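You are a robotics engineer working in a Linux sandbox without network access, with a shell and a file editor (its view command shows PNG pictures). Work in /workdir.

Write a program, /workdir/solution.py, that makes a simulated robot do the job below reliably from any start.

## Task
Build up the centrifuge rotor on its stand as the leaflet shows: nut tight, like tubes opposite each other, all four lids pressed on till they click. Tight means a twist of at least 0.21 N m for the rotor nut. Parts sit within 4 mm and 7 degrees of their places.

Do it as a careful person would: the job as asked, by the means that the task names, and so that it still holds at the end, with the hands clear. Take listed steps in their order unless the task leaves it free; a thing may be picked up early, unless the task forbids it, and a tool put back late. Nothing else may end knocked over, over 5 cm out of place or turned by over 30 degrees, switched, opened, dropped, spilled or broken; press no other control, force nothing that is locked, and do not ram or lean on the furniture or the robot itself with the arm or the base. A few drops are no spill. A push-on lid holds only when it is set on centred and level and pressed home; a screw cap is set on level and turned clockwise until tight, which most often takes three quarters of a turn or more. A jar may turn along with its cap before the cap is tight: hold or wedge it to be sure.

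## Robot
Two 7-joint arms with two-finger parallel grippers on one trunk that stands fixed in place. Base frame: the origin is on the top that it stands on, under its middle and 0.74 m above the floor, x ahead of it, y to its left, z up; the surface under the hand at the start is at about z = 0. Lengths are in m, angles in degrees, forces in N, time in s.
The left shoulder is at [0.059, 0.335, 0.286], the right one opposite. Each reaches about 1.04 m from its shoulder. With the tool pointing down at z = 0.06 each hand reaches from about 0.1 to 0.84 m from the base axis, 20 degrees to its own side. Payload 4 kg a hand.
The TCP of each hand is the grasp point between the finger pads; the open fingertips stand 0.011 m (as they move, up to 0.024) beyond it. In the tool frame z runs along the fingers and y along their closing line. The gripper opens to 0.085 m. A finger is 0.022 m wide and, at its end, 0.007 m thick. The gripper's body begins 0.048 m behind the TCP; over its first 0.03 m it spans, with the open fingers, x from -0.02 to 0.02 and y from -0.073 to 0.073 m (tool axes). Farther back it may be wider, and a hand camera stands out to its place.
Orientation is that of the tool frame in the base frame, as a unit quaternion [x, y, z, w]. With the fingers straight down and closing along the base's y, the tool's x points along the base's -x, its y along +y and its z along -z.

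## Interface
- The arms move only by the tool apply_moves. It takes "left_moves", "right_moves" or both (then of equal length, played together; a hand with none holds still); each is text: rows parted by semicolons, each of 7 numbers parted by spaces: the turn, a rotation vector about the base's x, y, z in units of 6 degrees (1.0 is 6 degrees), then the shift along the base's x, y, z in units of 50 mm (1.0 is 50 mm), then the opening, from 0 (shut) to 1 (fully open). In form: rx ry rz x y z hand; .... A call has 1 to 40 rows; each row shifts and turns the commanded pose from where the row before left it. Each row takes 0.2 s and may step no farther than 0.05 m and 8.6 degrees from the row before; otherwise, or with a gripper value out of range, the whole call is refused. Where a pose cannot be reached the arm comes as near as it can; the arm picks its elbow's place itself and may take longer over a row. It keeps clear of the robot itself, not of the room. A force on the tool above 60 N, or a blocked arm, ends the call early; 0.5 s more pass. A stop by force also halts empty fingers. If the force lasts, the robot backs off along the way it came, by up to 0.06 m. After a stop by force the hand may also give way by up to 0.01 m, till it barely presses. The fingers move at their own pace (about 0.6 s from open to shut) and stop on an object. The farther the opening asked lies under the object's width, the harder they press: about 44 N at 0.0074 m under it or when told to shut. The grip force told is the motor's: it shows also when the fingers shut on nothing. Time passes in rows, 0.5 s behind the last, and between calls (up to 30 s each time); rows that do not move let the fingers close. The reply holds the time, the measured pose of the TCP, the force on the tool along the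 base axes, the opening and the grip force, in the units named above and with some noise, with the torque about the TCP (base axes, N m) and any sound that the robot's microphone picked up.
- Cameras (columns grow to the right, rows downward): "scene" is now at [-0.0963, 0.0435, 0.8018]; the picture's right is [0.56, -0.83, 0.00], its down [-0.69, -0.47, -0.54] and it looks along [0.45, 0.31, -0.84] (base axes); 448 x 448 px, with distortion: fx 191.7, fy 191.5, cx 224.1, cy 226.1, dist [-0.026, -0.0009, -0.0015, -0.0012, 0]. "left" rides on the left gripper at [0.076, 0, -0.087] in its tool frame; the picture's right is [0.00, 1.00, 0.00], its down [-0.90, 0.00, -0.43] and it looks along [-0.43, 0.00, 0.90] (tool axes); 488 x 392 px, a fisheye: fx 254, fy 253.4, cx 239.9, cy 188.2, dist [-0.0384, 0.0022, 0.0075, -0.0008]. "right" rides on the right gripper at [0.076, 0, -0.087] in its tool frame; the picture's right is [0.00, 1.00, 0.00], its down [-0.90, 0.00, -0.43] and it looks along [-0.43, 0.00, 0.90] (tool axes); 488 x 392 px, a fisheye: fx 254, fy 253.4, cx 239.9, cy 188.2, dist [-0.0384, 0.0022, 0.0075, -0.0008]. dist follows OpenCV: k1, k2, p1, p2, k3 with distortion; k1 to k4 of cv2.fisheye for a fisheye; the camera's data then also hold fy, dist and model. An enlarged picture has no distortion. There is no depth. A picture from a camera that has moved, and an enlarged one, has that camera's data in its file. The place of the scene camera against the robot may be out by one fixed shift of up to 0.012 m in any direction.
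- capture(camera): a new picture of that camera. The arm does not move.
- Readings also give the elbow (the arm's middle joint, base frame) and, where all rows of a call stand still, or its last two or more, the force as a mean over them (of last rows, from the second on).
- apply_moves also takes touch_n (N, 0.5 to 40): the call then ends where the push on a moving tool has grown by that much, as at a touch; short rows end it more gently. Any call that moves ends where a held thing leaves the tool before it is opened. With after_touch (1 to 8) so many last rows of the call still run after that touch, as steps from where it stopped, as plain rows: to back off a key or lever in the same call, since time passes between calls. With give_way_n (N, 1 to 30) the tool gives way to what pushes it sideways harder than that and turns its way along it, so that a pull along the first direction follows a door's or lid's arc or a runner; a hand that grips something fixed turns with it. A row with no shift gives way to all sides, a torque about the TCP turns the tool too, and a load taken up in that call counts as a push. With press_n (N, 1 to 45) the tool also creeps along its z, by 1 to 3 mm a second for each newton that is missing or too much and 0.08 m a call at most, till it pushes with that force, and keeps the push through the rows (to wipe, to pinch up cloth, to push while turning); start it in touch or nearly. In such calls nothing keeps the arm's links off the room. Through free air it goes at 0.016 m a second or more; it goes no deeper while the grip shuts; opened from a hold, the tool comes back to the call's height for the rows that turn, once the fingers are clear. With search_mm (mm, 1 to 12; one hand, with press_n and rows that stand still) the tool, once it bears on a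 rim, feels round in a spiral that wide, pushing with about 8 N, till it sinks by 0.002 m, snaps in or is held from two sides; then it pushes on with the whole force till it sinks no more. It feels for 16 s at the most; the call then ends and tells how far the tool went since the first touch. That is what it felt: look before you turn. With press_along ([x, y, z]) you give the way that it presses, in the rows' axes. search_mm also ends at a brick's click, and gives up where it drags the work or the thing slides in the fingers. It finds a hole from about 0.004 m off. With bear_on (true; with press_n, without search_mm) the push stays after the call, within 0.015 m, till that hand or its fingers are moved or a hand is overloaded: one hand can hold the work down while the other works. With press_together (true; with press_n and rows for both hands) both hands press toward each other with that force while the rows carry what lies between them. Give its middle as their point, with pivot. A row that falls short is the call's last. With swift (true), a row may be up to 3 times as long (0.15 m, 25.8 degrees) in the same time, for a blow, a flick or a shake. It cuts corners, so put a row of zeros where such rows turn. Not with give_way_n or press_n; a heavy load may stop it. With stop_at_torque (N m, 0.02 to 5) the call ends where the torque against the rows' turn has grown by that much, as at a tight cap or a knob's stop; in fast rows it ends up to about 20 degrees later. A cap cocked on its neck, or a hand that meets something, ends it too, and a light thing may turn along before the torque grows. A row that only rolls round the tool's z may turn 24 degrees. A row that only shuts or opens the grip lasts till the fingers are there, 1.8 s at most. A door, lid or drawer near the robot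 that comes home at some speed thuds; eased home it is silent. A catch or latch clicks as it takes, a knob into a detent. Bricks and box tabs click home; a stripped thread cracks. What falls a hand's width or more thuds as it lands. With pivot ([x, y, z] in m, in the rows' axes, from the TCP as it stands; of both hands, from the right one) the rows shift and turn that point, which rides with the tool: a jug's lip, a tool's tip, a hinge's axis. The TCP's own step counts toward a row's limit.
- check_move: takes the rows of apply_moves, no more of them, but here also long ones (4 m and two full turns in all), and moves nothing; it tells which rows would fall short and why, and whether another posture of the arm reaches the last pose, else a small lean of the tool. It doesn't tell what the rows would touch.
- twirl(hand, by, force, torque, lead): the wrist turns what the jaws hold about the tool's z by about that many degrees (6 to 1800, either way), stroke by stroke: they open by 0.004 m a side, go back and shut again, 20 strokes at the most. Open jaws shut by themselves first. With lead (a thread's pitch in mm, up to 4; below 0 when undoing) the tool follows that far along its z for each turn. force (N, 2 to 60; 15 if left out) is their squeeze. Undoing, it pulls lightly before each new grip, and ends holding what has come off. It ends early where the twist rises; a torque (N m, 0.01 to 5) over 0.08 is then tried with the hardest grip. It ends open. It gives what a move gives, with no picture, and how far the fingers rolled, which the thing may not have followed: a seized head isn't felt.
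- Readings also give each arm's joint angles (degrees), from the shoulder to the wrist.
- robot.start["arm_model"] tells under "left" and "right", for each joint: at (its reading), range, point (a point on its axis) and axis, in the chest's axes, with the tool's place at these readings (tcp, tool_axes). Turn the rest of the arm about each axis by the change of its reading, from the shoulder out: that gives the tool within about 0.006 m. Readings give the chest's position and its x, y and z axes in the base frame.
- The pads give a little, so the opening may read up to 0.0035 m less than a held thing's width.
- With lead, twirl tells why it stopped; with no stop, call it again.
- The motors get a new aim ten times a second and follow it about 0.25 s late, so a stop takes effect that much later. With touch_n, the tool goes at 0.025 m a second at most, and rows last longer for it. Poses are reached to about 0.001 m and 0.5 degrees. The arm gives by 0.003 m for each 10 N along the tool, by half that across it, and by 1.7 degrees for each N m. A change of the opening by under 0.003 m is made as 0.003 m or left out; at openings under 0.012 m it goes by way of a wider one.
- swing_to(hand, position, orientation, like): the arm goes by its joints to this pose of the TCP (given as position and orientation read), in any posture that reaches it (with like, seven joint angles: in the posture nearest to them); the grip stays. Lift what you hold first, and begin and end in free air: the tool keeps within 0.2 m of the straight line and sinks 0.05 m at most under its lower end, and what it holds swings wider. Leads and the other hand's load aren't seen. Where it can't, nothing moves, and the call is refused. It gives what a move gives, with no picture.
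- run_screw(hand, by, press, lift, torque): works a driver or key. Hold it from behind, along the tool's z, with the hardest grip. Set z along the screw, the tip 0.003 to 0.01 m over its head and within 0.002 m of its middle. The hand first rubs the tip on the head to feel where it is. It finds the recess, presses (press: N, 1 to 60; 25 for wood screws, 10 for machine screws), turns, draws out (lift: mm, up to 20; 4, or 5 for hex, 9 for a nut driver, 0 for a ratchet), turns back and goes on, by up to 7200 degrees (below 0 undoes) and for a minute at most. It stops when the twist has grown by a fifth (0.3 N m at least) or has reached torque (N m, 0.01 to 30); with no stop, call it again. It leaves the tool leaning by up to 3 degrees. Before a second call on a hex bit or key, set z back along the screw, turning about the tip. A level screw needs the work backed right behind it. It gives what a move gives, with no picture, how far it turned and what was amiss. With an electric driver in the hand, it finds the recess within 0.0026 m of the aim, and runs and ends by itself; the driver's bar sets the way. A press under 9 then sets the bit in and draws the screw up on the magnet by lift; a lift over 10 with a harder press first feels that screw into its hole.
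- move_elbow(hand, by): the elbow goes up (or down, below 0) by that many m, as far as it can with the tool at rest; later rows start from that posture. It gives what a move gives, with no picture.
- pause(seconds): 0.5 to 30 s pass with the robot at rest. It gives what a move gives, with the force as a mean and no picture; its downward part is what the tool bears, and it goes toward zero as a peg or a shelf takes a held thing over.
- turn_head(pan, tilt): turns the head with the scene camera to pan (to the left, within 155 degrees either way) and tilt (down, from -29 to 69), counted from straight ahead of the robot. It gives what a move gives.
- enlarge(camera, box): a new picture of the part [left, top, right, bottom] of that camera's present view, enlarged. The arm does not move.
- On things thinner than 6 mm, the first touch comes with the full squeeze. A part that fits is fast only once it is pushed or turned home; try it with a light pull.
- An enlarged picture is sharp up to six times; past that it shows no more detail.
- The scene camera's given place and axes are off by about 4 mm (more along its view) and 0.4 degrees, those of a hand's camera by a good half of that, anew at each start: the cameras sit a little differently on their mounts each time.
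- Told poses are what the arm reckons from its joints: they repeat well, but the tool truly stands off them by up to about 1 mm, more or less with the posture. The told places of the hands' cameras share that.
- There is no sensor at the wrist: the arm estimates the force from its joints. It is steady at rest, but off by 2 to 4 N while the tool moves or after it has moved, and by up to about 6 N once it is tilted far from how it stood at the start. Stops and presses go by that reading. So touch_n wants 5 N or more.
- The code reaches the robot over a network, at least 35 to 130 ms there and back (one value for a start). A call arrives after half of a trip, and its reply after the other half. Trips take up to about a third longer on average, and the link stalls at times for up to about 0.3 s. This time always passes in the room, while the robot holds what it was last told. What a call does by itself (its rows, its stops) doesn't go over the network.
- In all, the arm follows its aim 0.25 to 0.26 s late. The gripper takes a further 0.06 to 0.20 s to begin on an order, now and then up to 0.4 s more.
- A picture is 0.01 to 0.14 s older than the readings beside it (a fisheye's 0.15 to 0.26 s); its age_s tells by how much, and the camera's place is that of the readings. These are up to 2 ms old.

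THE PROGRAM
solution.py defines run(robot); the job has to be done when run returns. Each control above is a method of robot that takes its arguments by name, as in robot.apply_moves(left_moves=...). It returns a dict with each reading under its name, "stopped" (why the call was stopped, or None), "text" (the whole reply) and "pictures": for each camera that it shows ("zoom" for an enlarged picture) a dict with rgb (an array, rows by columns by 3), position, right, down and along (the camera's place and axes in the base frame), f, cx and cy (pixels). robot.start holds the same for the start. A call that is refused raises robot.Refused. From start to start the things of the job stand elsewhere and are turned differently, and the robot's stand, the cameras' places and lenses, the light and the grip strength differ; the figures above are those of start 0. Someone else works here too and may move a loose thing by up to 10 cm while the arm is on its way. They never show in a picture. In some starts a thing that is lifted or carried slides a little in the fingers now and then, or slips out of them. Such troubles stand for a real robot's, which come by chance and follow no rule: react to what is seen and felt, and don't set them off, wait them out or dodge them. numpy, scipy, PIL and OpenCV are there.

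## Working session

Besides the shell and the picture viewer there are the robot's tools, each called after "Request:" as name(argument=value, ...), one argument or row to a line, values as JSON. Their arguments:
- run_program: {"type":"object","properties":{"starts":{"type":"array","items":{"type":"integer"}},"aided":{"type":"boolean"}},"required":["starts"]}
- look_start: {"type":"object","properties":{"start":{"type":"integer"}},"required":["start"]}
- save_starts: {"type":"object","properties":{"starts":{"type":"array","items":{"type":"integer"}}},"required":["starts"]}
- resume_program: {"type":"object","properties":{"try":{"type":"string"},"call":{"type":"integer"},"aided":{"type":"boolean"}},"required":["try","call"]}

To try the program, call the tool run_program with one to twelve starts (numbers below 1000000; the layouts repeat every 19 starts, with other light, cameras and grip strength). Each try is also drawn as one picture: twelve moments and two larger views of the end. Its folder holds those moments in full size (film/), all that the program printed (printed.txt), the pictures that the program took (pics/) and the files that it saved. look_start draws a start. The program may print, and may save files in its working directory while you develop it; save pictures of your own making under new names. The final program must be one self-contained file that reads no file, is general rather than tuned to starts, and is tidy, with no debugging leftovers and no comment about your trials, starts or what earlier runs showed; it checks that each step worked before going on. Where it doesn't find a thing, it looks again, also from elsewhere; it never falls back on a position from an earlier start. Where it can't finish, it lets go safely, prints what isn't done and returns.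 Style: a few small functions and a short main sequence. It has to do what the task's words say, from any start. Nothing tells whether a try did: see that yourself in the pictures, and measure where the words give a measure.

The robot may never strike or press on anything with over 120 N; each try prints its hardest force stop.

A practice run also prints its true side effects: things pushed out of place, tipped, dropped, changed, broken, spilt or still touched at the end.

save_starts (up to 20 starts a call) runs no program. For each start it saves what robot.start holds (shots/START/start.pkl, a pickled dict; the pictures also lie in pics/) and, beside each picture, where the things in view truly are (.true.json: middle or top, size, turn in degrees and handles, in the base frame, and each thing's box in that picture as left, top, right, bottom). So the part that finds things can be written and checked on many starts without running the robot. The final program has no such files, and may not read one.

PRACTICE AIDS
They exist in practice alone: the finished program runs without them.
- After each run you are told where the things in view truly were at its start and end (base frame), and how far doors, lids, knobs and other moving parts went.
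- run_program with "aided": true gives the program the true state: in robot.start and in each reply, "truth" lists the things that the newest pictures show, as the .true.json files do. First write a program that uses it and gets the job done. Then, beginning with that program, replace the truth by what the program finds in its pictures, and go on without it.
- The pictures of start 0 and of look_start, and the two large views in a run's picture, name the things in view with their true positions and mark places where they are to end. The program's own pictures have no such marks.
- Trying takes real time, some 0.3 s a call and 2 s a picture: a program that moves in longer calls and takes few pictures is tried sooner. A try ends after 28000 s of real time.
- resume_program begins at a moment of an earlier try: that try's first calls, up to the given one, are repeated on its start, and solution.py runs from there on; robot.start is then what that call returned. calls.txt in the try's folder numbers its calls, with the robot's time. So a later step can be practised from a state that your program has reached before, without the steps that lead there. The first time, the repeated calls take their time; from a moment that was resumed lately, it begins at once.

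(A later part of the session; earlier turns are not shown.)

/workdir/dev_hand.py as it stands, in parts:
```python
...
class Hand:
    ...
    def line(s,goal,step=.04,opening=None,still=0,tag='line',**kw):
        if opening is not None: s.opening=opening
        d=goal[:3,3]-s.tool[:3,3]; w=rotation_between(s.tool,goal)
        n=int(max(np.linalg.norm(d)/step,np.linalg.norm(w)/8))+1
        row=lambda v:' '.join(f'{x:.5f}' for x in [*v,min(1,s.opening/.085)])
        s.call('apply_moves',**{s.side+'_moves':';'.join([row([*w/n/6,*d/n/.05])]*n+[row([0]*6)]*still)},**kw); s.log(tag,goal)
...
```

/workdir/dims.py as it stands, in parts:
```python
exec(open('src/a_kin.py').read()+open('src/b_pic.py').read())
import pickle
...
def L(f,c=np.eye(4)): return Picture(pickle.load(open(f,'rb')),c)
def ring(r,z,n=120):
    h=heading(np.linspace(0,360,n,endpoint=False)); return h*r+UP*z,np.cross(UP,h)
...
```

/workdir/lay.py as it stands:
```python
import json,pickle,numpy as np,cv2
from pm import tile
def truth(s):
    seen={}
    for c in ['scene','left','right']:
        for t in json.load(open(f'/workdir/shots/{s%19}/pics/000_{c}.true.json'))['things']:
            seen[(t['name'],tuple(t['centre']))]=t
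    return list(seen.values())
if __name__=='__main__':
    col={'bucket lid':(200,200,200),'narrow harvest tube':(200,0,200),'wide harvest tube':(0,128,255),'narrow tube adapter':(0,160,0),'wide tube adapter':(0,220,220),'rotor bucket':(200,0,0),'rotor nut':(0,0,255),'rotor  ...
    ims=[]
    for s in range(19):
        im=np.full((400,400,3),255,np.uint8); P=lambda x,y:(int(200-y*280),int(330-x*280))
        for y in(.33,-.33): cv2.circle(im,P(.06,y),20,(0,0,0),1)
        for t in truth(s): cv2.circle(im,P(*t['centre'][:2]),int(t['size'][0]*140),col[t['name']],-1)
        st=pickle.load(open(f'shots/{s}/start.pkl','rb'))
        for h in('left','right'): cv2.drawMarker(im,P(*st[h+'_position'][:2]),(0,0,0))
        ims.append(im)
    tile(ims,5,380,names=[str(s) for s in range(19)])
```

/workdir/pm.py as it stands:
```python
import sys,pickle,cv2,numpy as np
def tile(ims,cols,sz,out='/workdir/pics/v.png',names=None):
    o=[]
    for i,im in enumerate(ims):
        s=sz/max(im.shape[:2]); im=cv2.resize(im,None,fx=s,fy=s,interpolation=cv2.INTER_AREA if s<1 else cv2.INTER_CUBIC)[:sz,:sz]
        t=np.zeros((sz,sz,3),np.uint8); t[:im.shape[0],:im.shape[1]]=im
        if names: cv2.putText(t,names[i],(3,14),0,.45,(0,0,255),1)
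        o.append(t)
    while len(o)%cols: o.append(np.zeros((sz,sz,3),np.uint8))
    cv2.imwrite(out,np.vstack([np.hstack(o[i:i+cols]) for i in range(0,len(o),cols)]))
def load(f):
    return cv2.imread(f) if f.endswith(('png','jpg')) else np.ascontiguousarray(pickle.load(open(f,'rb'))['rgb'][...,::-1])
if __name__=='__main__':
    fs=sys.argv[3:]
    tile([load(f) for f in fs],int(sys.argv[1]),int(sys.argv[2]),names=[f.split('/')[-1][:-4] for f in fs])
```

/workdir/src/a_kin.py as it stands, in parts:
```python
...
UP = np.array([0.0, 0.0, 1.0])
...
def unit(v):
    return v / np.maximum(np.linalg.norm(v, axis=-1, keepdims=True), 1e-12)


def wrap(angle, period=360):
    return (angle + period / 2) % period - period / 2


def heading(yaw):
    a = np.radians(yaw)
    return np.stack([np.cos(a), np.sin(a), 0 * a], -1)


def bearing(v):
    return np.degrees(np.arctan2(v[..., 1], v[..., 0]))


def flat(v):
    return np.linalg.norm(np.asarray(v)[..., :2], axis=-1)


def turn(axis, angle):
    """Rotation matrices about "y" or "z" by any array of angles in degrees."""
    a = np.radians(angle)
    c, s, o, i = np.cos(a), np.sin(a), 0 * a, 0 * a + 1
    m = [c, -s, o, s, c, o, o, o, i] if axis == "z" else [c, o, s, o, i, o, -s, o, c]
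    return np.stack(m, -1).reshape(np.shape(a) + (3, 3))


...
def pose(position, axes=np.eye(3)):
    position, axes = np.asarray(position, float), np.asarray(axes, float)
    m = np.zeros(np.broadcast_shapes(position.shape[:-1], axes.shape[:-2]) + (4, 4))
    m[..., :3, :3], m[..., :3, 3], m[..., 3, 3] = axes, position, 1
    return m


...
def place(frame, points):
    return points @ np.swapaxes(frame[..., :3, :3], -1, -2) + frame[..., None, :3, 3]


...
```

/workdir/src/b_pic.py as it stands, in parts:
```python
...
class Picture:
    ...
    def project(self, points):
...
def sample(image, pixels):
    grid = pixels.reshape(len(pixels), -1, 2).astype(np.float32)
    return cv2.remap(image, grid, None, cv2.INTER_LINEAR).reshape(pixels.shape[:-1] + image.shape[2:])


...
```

View /workdir/pics/v.png

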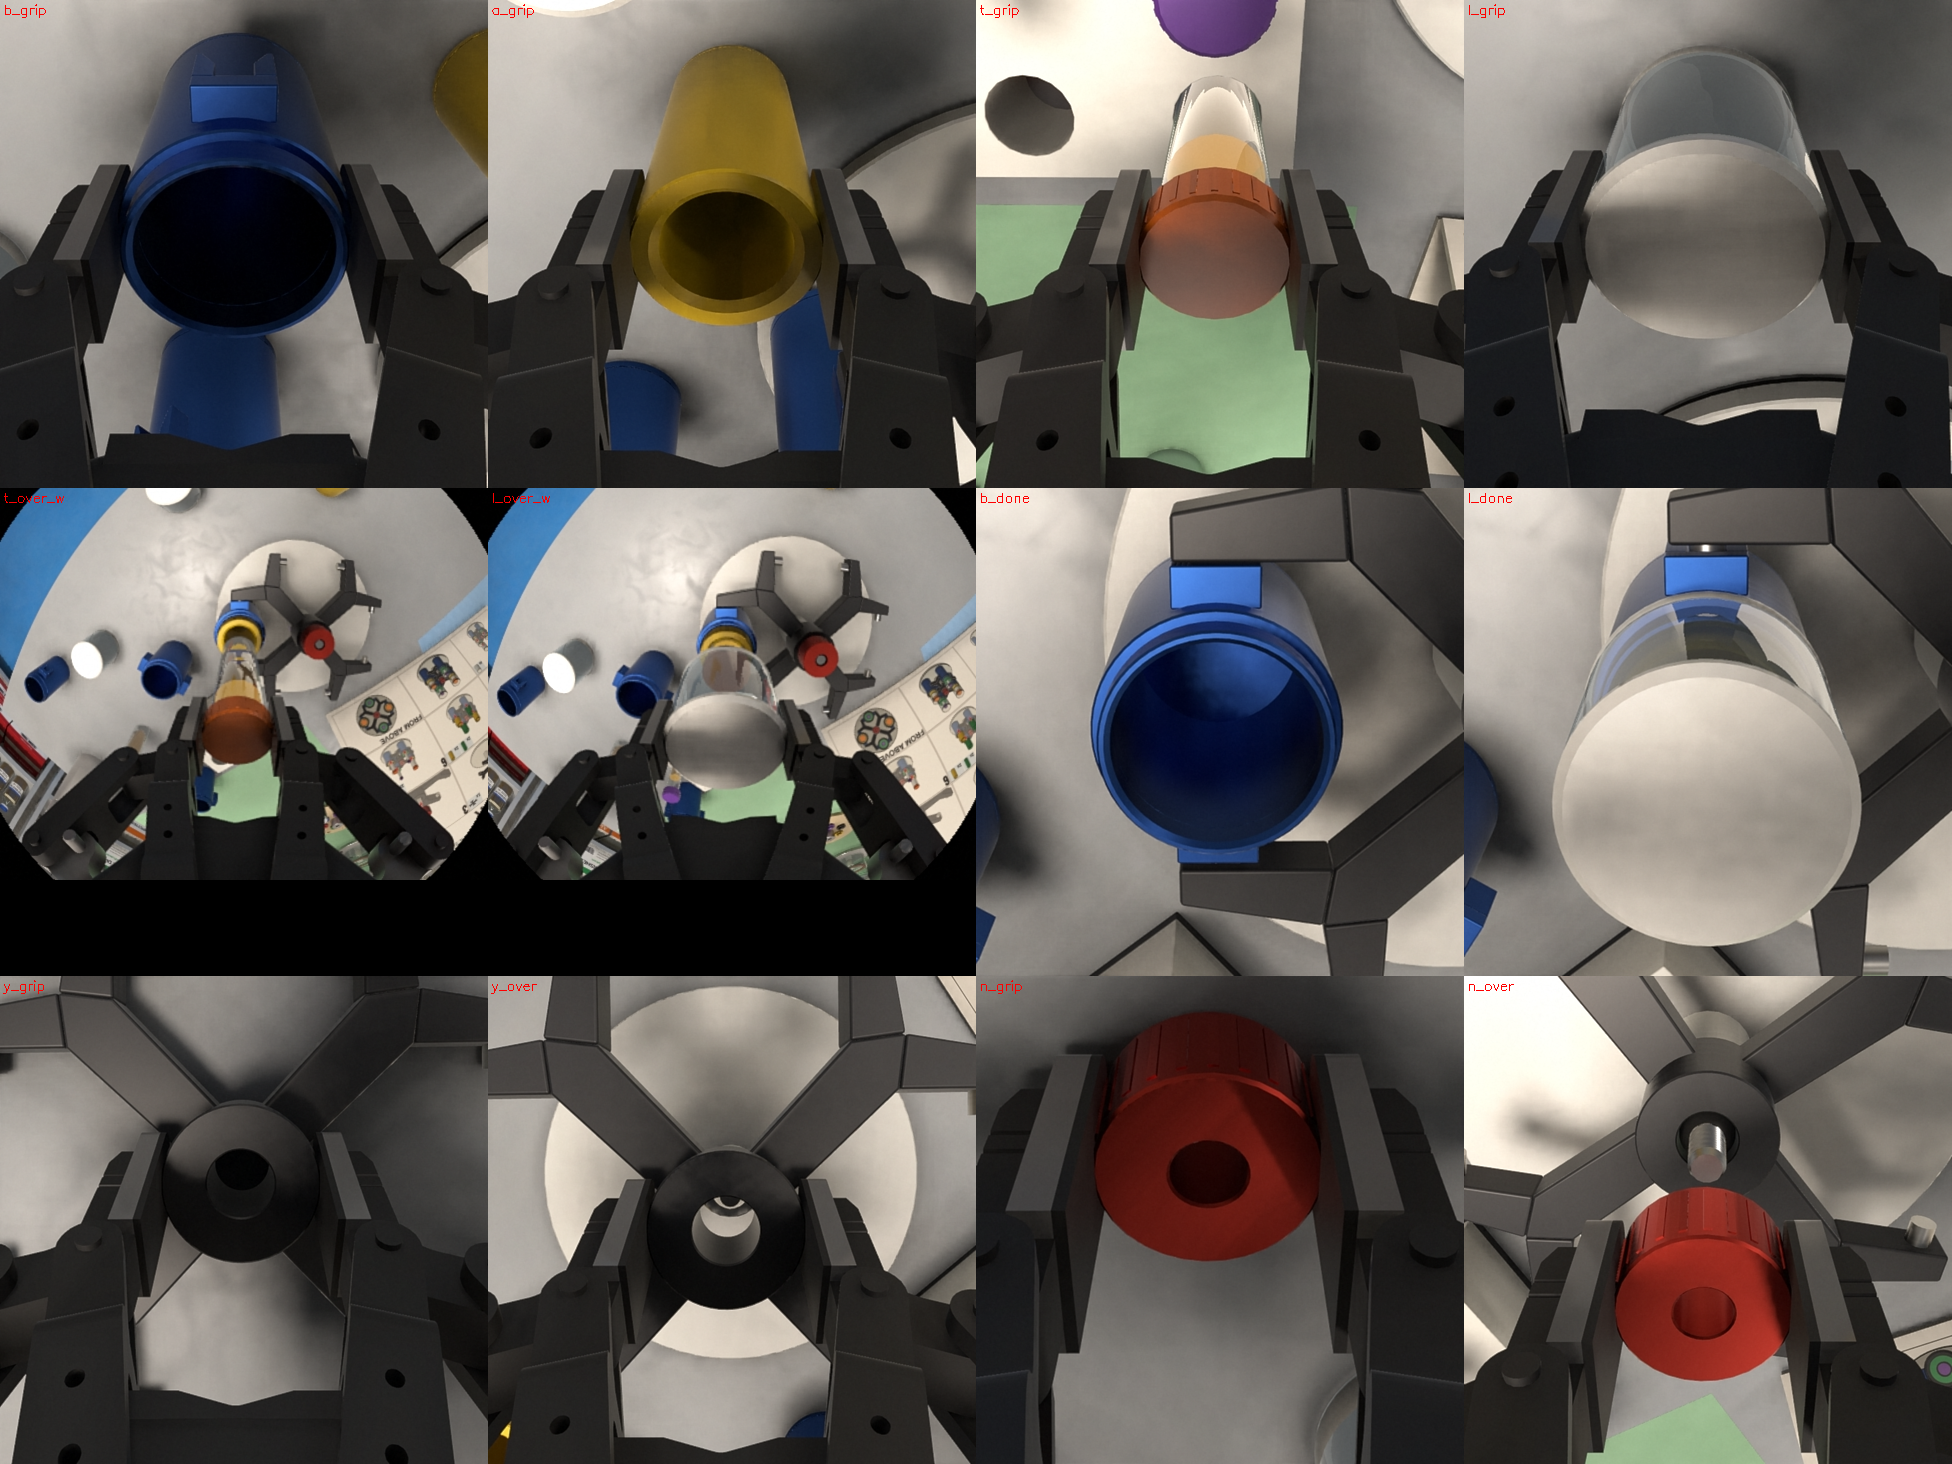

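```bash
cd /workdir; cat > tubeprof.py <<'E'
from dims import *
C=np.load('corr0.npy')
ims=[]
for f,c,rs in (('007_start0/wide1',[.429,.217,.005],[(14.5,0),(14.5,20),(14.5,103)]),('007_start0/narrow1',[.429,.273,.005],[(8,20),(8,103)]),('009_start0/t_side',None,0),('009_start0/t_over',None,0),('007_start0/narrow0',None,0),('007_start0/wide0',None,0)):
    p=L('runs/'+f+'.pkl',C); ims.append(np.ascontiguousarray(p.rgb[...,::-1]))
tile(ims,3,600)
E
python tubeprof.py
```

```text
(no output)
```

View /workdir/pics/v.png

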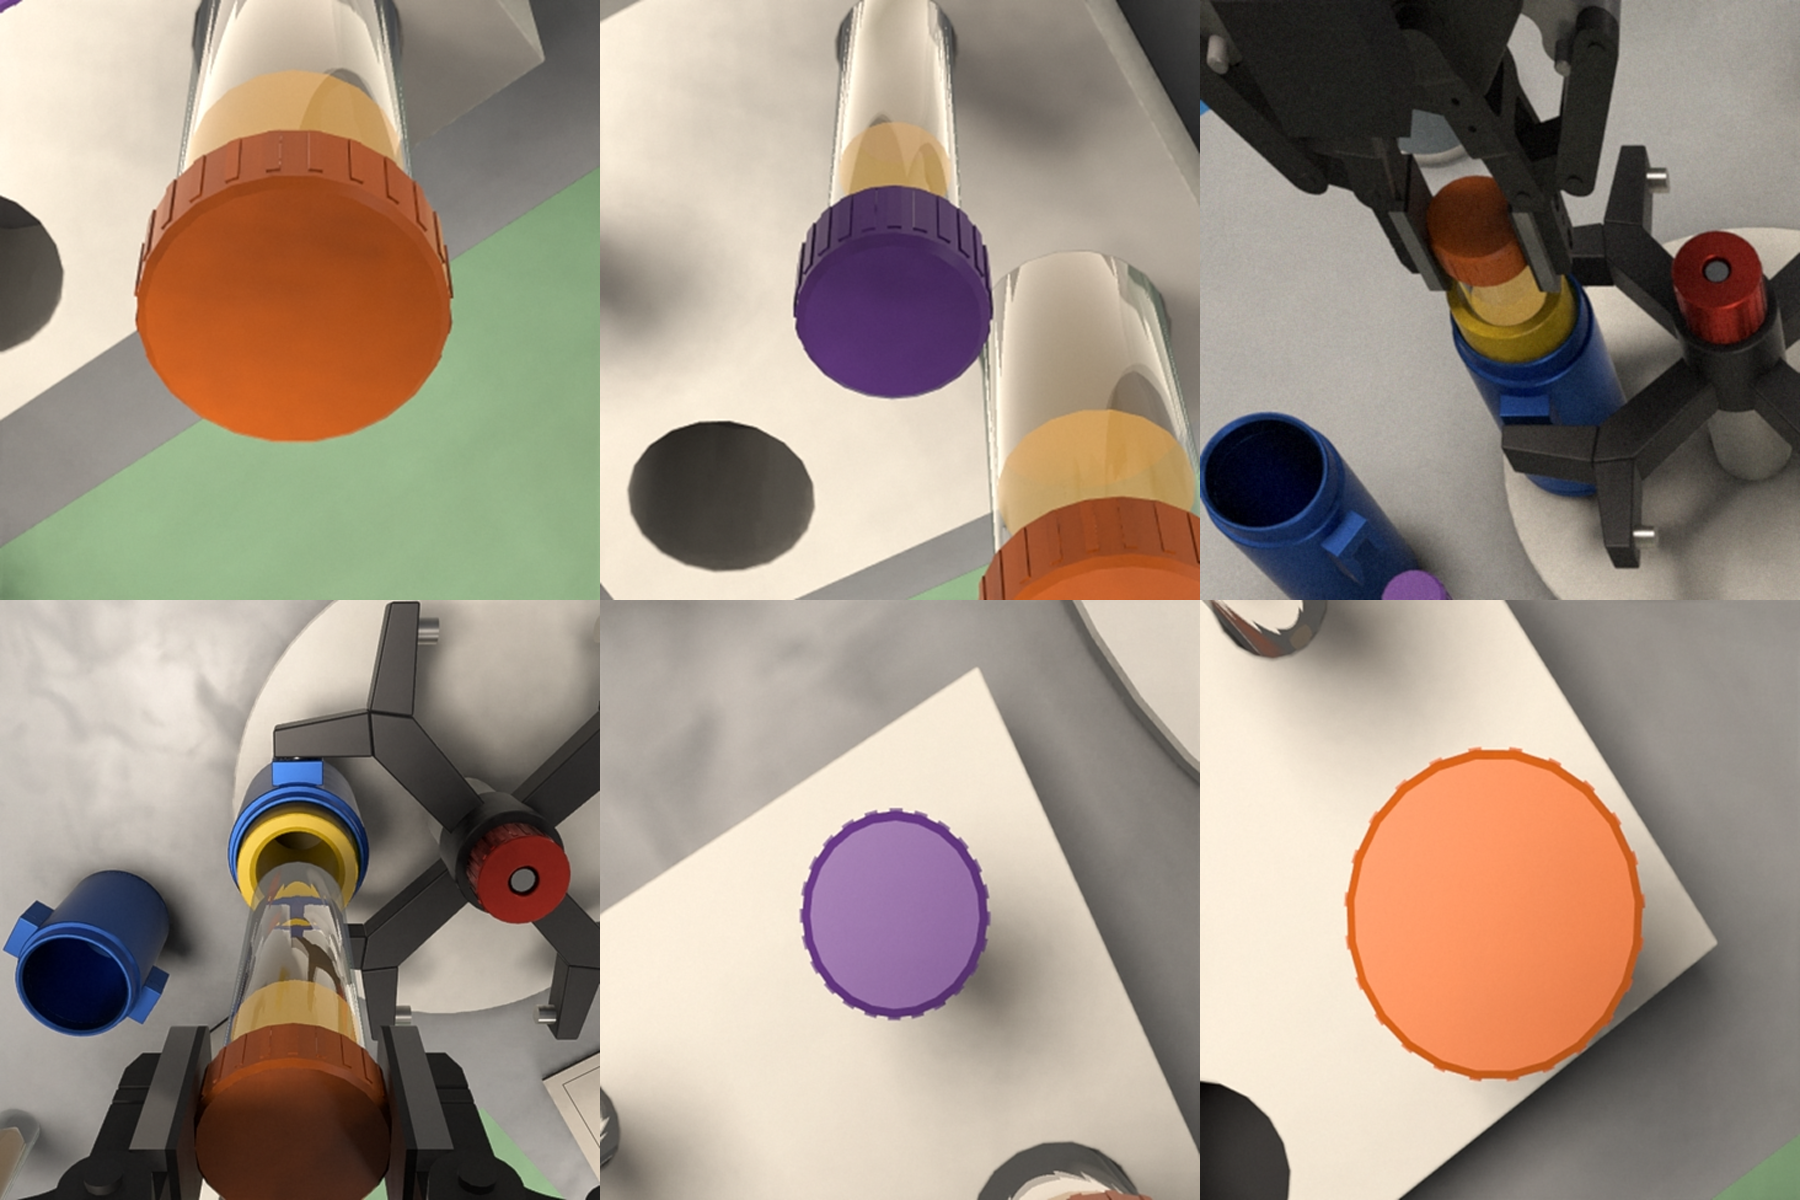

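```bash
cd /workdir; cat > src/b_parts.py <<'E'
# ---------------------------------------------------------------- the parts


def circle(radius, height, count=72):
    """Points and tangents of a ring."""
    out = heading(np.arange(count) * 360 / count)
    return out * radius + UP * height, np.cross(UP, out)


def segment(start, end, count):
    return np.linspace(start, end, count + 2)[1:-1], np.tile(unit(end - start), (count, 1))


def joined(pieces):
    return [np.concatenate(arrays) for arrays in zip(*pieces)]


def outline(corners, height, fold):
    """Edges through corners (mm, anticlockwise), mirrored about x and repeated fold times round z."""
    half = np.c_[corners, np.full(len(corners), height)] / 1000
    ends = [(a, b) for line in (half, half[::-1] * [1, -1, 1]) for a, b in zip(line, line[1:])]
    points, tangents = joined(segment(a, b, 3 + int(flat(b - a) / 0.004)) for a, b in ends)
    return joined((points @ axes.T, tangents @ axes.T) for axes in turn("z", np.arange(fold) * 360 / fold))


class Kind:
    """A sort of part, in mm from the middle of its foot: rings (radius, height) and straight edges.

    rim is the edge that tells it from above, grip the lowest height for the fingertips, and width its width there.
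    """

    def __init__(self, name, count, colour, outside, inside=(), lines=None, fold=0, rim=None, grip=0, width=0):
        self.name, self.count, self.colour, self.lines, self.fold = name, count, colour, lines, fold
        self.outside, self.inside = np.array(outside) / 1000, np.reshape(inside, (-1, 2)) / 1000
        self.height, self.grip, self.width = self.outside[-1, 1], grip / 1000, width / 1000
        self.rim = circle(*np.array(rim) / 1000) if rim else lines
        self.radius = max(self.outside[:, 0].max(), flat(lines[0]).max() if lines else 0)

    def hides(self, points, eye, wall, sign):
        ray = points[:, None] + unit(eye - points)[:, None] * np.geomspace(0.0005, 0.1, 16)[:, None]
        depth = sign * (np.interp(ray[..., 2], wall[:, 1], wall[:, 0]) - flat(ray))
        return ((depth > 1e-4) & (ray[..., 2] > 0) & (ray[..., 2] < self.height)).any(1)

    def edges(self, frame, eye):
        """Points and tangents, in the part's own frame, of the edges that show from the eye."""
        eye = place(np.linalg.inv(frame), eye[None])[0]
        outer = [circle(*ring) for ring in self.outside] + ([self.lines] if self.lines else [])
        for low, high in zip(self.outside, self.outside[1:]):
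            if high[1] - low[1] > 0.008 and flat(eye) > 1.2 * low[0]:
                for side in heading(bearing(eye) + np.degrees(np.arccos(low[0] / flat(eye))) * np.array([-1, 1])):
                    ends = [side * radius + UP * height for radius, height in (low, high)]
                    outer.append(segment(*ends, int((high[1] - low[1]) / 0.003)))
        inner = [circle(*ring) for ring in self.inside]
        shown = []
        for pieces, wall, sign in ((outer, self.outside, 1), (inner, self.inside, -1)):
            for points, tangents in pieces:
                seen = ~self.hides(points, eye, wall, sign)
                shown.append((points[seen], tangents[seen]))
        return joined(shown)


FORKS = outline([(17, 4), (48.9, 36.4), (86.9, 36.4), (86.9, 45.9), (51.9, 51.9)], 15.9, 4)
LUGS = outline([(34.2, 0), (34.2, 9.35), (25.5, 9.35)], 65.7, 2)
SLEEVE = [(21.5, 0.5), (21.55, 87.5), (21, 88)]

STAND = Kind("stand", 1, "white", [(110.5, 11.5), (17.15, 11.6), (17.15, 60.6), (8, 60.7), (8, 90), (5, 94),
                                   (5, 111), (4.04, 112)], rim=(110.5, 11.5))
RACK = Kind("rack", 1, "white", [(59, 40)], lines=outline([(59, 0), (59, 59)], 40, 4), fold=4)
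YOKE = Kind("yoke", 1, "dark", [(19.85, 16), (19.85, 34)], [(8.46, 34)], FORKS, 4, grip=18, width=40)
NUT = Kind("nut", 1, 5, [(16, 1), (16, 17.6), (15.45, 18)], [(5.55, 1), (5.8, 18)],
           rim=(16, 18), grip=2.5, width=32)
BUCKET = Kind("bucket", 4, 220, [(27, 1), (27.05, 71.5), (24.9, 72.5), (24.9, 79.3), (24.3, 80)],
              [(22.2, 78.7), (23.4, 80)], LUGS, 2, rim=(25, 79), grip=54, width=54)
NARROW_ADAPTER = Kind("narrow adapter", 2, 136, SLEEVE, [(8.56, 86), (10.6, 88)], rim=(21.5, 88), grip=66, width=43)
WIDE_ADAPTER = Kind("wide adapter", 2, 50, SLEEVE, [(15.07, 86), (17.1, 88)], rim=(21.5, 88), grip=66, width=43)
NARROW_TUBE = Kind("narrow tube", 2, 272, [(8, 22), (8, 103.2), (10.5, 103.3), (10.45, 113.7), (9.5, 115)],
                   rim=(10.5, 119), grip=92, width=21)
WIDE_TUBE = Kind("wide tube", 2, 24, [(14.5, 1), (14.5, 102.9), (16.9, 103), (16.9, 113.8), (16, 115)],
                 rim=(17, 116), grip=92, width=34)
LID = Kind("lid", 4, "white", [(28.1, 0), (28.05, 57.8), (26.05, 60)], rim=(28, 59), grip=30, width=56)
KINDS = [STAND, RACK, YOKE, NUT, BUCKET, NARROW_ADAPTER, WIDE_ADAPTER, NARROW_TUBE, WIDE_TUBE, LID]


class Part:
    def __init__(self, kind, frame, score=0.0):
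        self.kind, self.frame, self.score = kind, frame, score

    @property
    def foot(self):
        return self.frame[:3, 3]

    def at(self, height):
        return self.foot + height * self.frame[:3, 2]


E
git mv 2>/dev/null; mv src/b_pic.py src/c_pic.py; sed -i "s#src/b_pic.py#src/c_pic.py#" dims.py
cat > src/d_find.py <<'E'


# ---------------------------------------------------------------- finding parts

CELL = 0.0025


def balanced(rgb):
    """The picture scaled so that the pale top's grey is one in all colours."""
    pixels = rgb[::4, ::4].reshape(-1, 3).astype(float)
    pixels, grey = pixels[(pixels.min(1) > 60) & (pixels.max(1) < 250)], np.ones(3)
    for tolerance in (0.35, 0.2, 0.1):
        tint = np.ptp(pixels / grey, axis=1) / (pixels / grey).max(1)
        grey = np.median(pixels[tint <= max(tolerance, np.percentile(tint, 10))], 0)
    return (rgb / grey).astype(np.float32)


def likeness(image, colour):
    """How well each pixel of a balanced image fits a hue in degrees, "white" or "dark"."""
    hue, tint, light = cv2.split(cv2.cvtColor(image, cv2.COLOR_RGB2HSV))
    if colour in ("white", "dark"):
        shade = np.interp(light, *(([0.8, 1.15], [0, 1]) if colour == "white" else ([0.6, 0.85], [1, 0])))
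        return shade * np.interp(tint, [0.2, 0.35], [1, 0])
    return np.interp(abs(wrap(hue - colour)), [9, 18], [1, 0]) * np.interp(tint, [0.1, 0.28], [0, 1])


def stencil(points, weights, size):
    image = np.zeros((2 * size + 1, 2 * size + 1), np.float32)
    cells = np.round(points[:, :2] / CELL).astype(int) + size
    np.add.at(image, (cells[:, 1], cells[:, 0]), weights / len(points))
    return image


def rim_scores(picture, image, kind, grid, yaws):
    """For each yaw and each place of the grid, how well the kind's rim and colour show there."""
    points, tangents = kind.rim
    pixels = picture.project(grid + UP * points[0, 2])
    plan = sample(image, pixels)
    gx, gy = (cv2.Sobel(cv2.GaussianBlur(plan, (0, 0), 0.7), -1, *order, scale=1 / 8) for order in ((1, 0), (0, 1)))
    energy = (gx**2 + gy**2).sum(-1) + 0.04**2
    slant = ((gy**2 - gx**2).sum(-1) / energy, -2 * (gx * gy).sum(-1) / energy)
    colour = likeness(plan, kind.colour).astype(np.float32)
    size = int(flat(points).max() / CELL) + 2
    for axes in turn("z", yaws):
        spots, along = points @ axes.T, tangents @ axes.T
        weights = along[:, 0] ** 2 - along[:, 1] ** 2, 2 * along[:, 0] * along[:, 1]
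        edge = sum(cv2.filter2D(field, -1, stencil(spots, w, size)) for field, w in zip(slant, weights))
        inside = cv2.filter2D(colour, -1, stencil(spots + 0.004 * np.cross(UP, along), 1, size))
        yield cv2.dilate(np.maximum(edge, 0) ** 2 * inside, np.ones((2, 2)))


def detect(pictures, kinds, middle, reach):
    """Upright parts within reach of the middle, the clearest of each kind first."""
    steps = np.arange(-reach - 0.12, reach + 0.12, CELL)
    grid = np.stack([*np.meshgrid(middle[0] + steps, middle[1] + steps), np.zeros((len(steps),) * 2)], -1)
    within = abs(grid - middle)[..., :2].max(-1) <= reach
    images, found = [balanced(picture.rgb) for picture in pictures], []
    for kind in kinds:
        yaws = np.arange(0.0, 90, 4.5) if kind.fold == 4 else np.zeros(1)
        best = second = 0
        for picture, image in zip(pictures, images):
            scores = np.array(list(rim_scores(picture, image, kind, grid, yaws))) * within
            best, second = np.maximum(best, scores), np.maximum(second, np.minimum(best, scores))
        scores = best if len(pictures) == 1 else (best + 2 * second) / 3
        for _ in range(kind.count + 2):
            peak = np.unravel_index(scores.argmax(), scores.shape)
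            found.append(Part(kind, pose(grid[peak[1:]], turn("z", yaws[peak[0]])), scores[peak]))
            scores[:, flat(grid - grid[peak[1:]]) < kind.radius + 0.01] = 0
    return found
E
cat > dev.py <<'E'
import glob,pickle,time,sys
exec(''.join(open(f).read() for f in sorted(glob.glob('/workdir/src/*.py'))))
from pm import tile
from lay import truth
def L(f,c=np.eye(4)): return Picture(pickle.load(open(f,'rb')),c)
NAMES={'bucket lid':LID,'narrow harvest tube':NARROW_TUBE,'wide harvest tube':WIDE_TUBE,'narrow tube adapter':NARROW_ADAPTER,'wide tube adapter':WIDE_ADAPTER,'rotor bucket':BUCKET,'rotor nut':NUT,'rotor stand':STAND,'rotor yoke':YOKE}
def true_parts(s): return [Part(NAMES[t['name']],pose([*t['centre'][:2],t['foot_top_z'][0]],turn('z',t['yaw']+(90. if 'rotor bucket'==t['name'] else 0.)))) for t in truth(s)]
def overlay(pic,pts,s=1,gamma=1):
    im=cv2.resize((255*(pic.rgb[...,::-1]/255)**gamma).astype(np.uint8),None,fx=s,fy=s,interpolation=cv2.INTER_CUBIC)
    for u in (pic.project(pts)+.5)*s-.5:
        if abs(u).max()<5000: cv2.circle(im,(int(round(u[0])),int(round(u[1]))),1 if s>1 else 0,(0,0,255),-1)
    return im
E
cat > t_det.py <<'E'
from dev import *
for d in sorted(glob.glob('runs/010_*')):
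    s=int(d.split('start')[1]); T=true_parts(s); S=[p for p in T if p.kind is STAND][0]
    t=time.time(); F=detect([L(f'{d}/s{k}_w.pkl') for k in range(6)],KINDS,S.foot,.56)
    o=f'{s} {time.time()-t:.0f}s'
    for k in KINDS:
        o+=' |'+k.name[0]+k.name.split()[-1][0]
        for f in F:
            if f.kind is k:
                e=min([flat(f.foot-p.foot) for p in T if p.kind is k]+[1]); o+=f' {f.score*100:.0f}'+(f'({e*1000:.0f})' if e<.02 else '')
    print(o)
    print('   lids',[np.round(f.foot[:2],2).tolist() for f in F if f.kind is LID][:4])
E
python t_det.py
```

```text
19 14s |ss 76(2) 6 6 |rr 29 24 19 |yy 46(6) 2 1 |nn 81(4) 50 19 |bb 70(5) 69(3) 68(1) 58(7) 15 13 |na 72(4) 68(3) 13 9 |wa 86(2) 84(2) 12 11 |nt 50(3) 42(3) 19 18 |wt 84(2) 22(6) 14 9 |ll 97 96 95(3) 94 13 13
   lids [[0.83, 0.49], [0.92, 0.57], [0.58, 0.55], [0.34, 0.47]]
21 13s |ss 93(2) 7 6 |rr 37 21 20 |yy 41(5) 2 2 |nn 80(4) 33 11 |bb 77(4) 73(5) 67(6) 25 24(4) 11 |na 67(4) 63(4) 9 8 |wa 79(2) 77(2) 9 7 |nt 53(3) 39(4) 15 3 |wt 81(5) 26(2) 7 7 |ll 96 95 92(3) 92 15 13
   lids [[1.03, 0.35], [1.0, 0.46], [0.23, 0.54], [0.27, 0.17]]
25 14s |ss 95(4) 7 5 |rr 39 28 21 |yy 42(1) 2 2 |nn 84(3) 17 14 |bb 74(6) 67(4) 65(6) 64(2) 12 11 |na 71(3) 63(3) 7 6 |wa 84(4) 83(4) 14 10 |nt 53(5) 52(4) 18 3 |wt 83(2) 82(3) 6 5 |ll 96 96(4) 94 32 26 16
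   lids [[0.77, -0.17], [0.87, -0.18], [0.24, -0.3], [0.03, -0.22]]
26 14s |ss 71(6) 5 5 |rr 34 18 18 |yy 42(6) 2 2 |nn 36 23 23(5) |bb 74(4) 74(5) 43(4) 23(4) 12 10 |na 62(6) 62(5) 13 11 |wa 71(7) 70(4) 9 8 |nt 66(5) 55(5) 14 4 |wt 65(4) 60(3) 6 6 |ll 94 91 81(8) 58 16 13
   lids [[0.99, 0.4], [0.8, 0.37], [0.37, 0.46], [0.27, 0.21]]
30 12s |ss 73(0) 7 5 |rr 38 29 19 |yy 38(2) 2 1 |nn 69(2) 32 21 |bb 71(3) 65(2) 63(1) 49(2) 12 11 |na 63(3) 55(3) 5 4 |wa 72(3) 63(4) 12 8 |nt 52(3) 46(2) 13 10 |wt 61(2) 59(5) 12 10 |ll 95 92 89(3) 88 17 13
   lids [[0.17, -0.26], [0.26, -0.36], [0.76, -0.25], [0.9, -0.11]]
33 13s |ss 91(3) 5 5 |rr 28 18 15 |yy 40(5) 2 1 |nn 72(3) 33 14 |bb 76(3) 71(2) 65(4) 58(4) 12 12 |na 72(2) 70(3) 8 8 |wa 77(4) 77(2) 10 8 |nt 47(5) 38(1) 16 4(18) |wt 72(3) 69(3) 9 7 |ll 94 91 87 31(2) 11 11
   lids [[1.04, 0.49], [0.79, 0.47], [0.22, 0.17], [0.19, 0.43]]
35 12s |ss 76(2) 7 6 |rr 33 21 14 |yy 35(1) 2 2 |nn 83(1) 44 14 |bb 75(2) 74(4) 73(2) 65(3) 15 11 |na 62(3) 27(3) 11 8 |wa 82(1) 79(2) 11 8 |nt 57(3) 52(3) 17 3 |wt 82(2) 82(3) 5 5 |ll 96 95 95 94(2) 13 13
   lids [[0.94, -0.02], [0.23, -0.22], [0.34, -0.4], [0.77, -0.35]]
37 11s |ss 75(5) 6 5 |rr 38 21 21 |yy 44(6) 2 1 |nn 82(2) 42 13 |bb 74(7) 72(7) 61(4) 29(3) 11 10 |na 71(4) 63(7) 9 9 |wa 74(6) 72(7) 9 6 |nt 54(2) 49(2) 19 3 |wt 72(3) 27(6) 7 7 |ll 95 95 92(5) 31 16 14
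   lids [[1.01, 0.56], [0.9, 0.46], [0.46, 0.56], [0.23, 0.48]]
```

```bash
cd /workdir; cat > t2.py <<'E'
from dev import *
ims=[]
for d in sorted(glob.glob('runs/010_*'))[:4]:
    s=int(d.split('start')[1]); T=true_parts(s); S=[p for p in T if p.kind is STAND][0]
    P=[L(f'{d}/s{k}_w.pkl') for k in range(6)]
    F=detect(P,[NUT,RACK],S.foot,.56)
    print([(f.kind.name,np.round(f.foot[:2],3).tolist(),round(float(f.score),2)) for f in F])
    for k in (0,5):
        ims.append(overlay(P[k],np.concatenate([place(f.frame,f.kind.rim[0]) for f in F[:4]])))
tile(ims,4,488)
E
python t2.py
```

```text
[('nut', [0.337, 0.566], 0.81), ('nut', [0.357, -0.177], 0.5), ('nut', [0.482, -0.162], 0.19), ('rack', [0.397, 0.256], 0.29), ('rack', [0.742, 0.091], 0.24), ('rack', [0.584, 0.106], 0.19)]
[('nut', [0.68, 0.58], 0.8), ('nut', [0.365, -0.178], 0.33), ('nut', [0.66, -0.235], 0.11), ('rack', [0.36, 0.285], 0.37), ('rack', [0.84, 0.077], 0.21), ('rack', [0.532, 0.08], 0.2)]
[('nut', [0.282, -0.217], 0.84), ('nut', [0.692, 0.383], 0.17), ('nut', [0.737, 0.378], 0.14), ('rack', [0.665, -0.027], 0.39), ('rack', [0.405, 0.091], 0.28), ('rack', [0.525, 0.216], 0.21)]
[('nut', [0.364, -0.276], 0.36), ('nut', [0.454, -0.273], 0.23), ('nut', [0.249, 0.387], 0.23), ('rack', [0.411, 0.182], 0.34), ('rack', [0.831, -0.011], 0.18), ('rack', [0.569, -0.001], 0.18)]
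```

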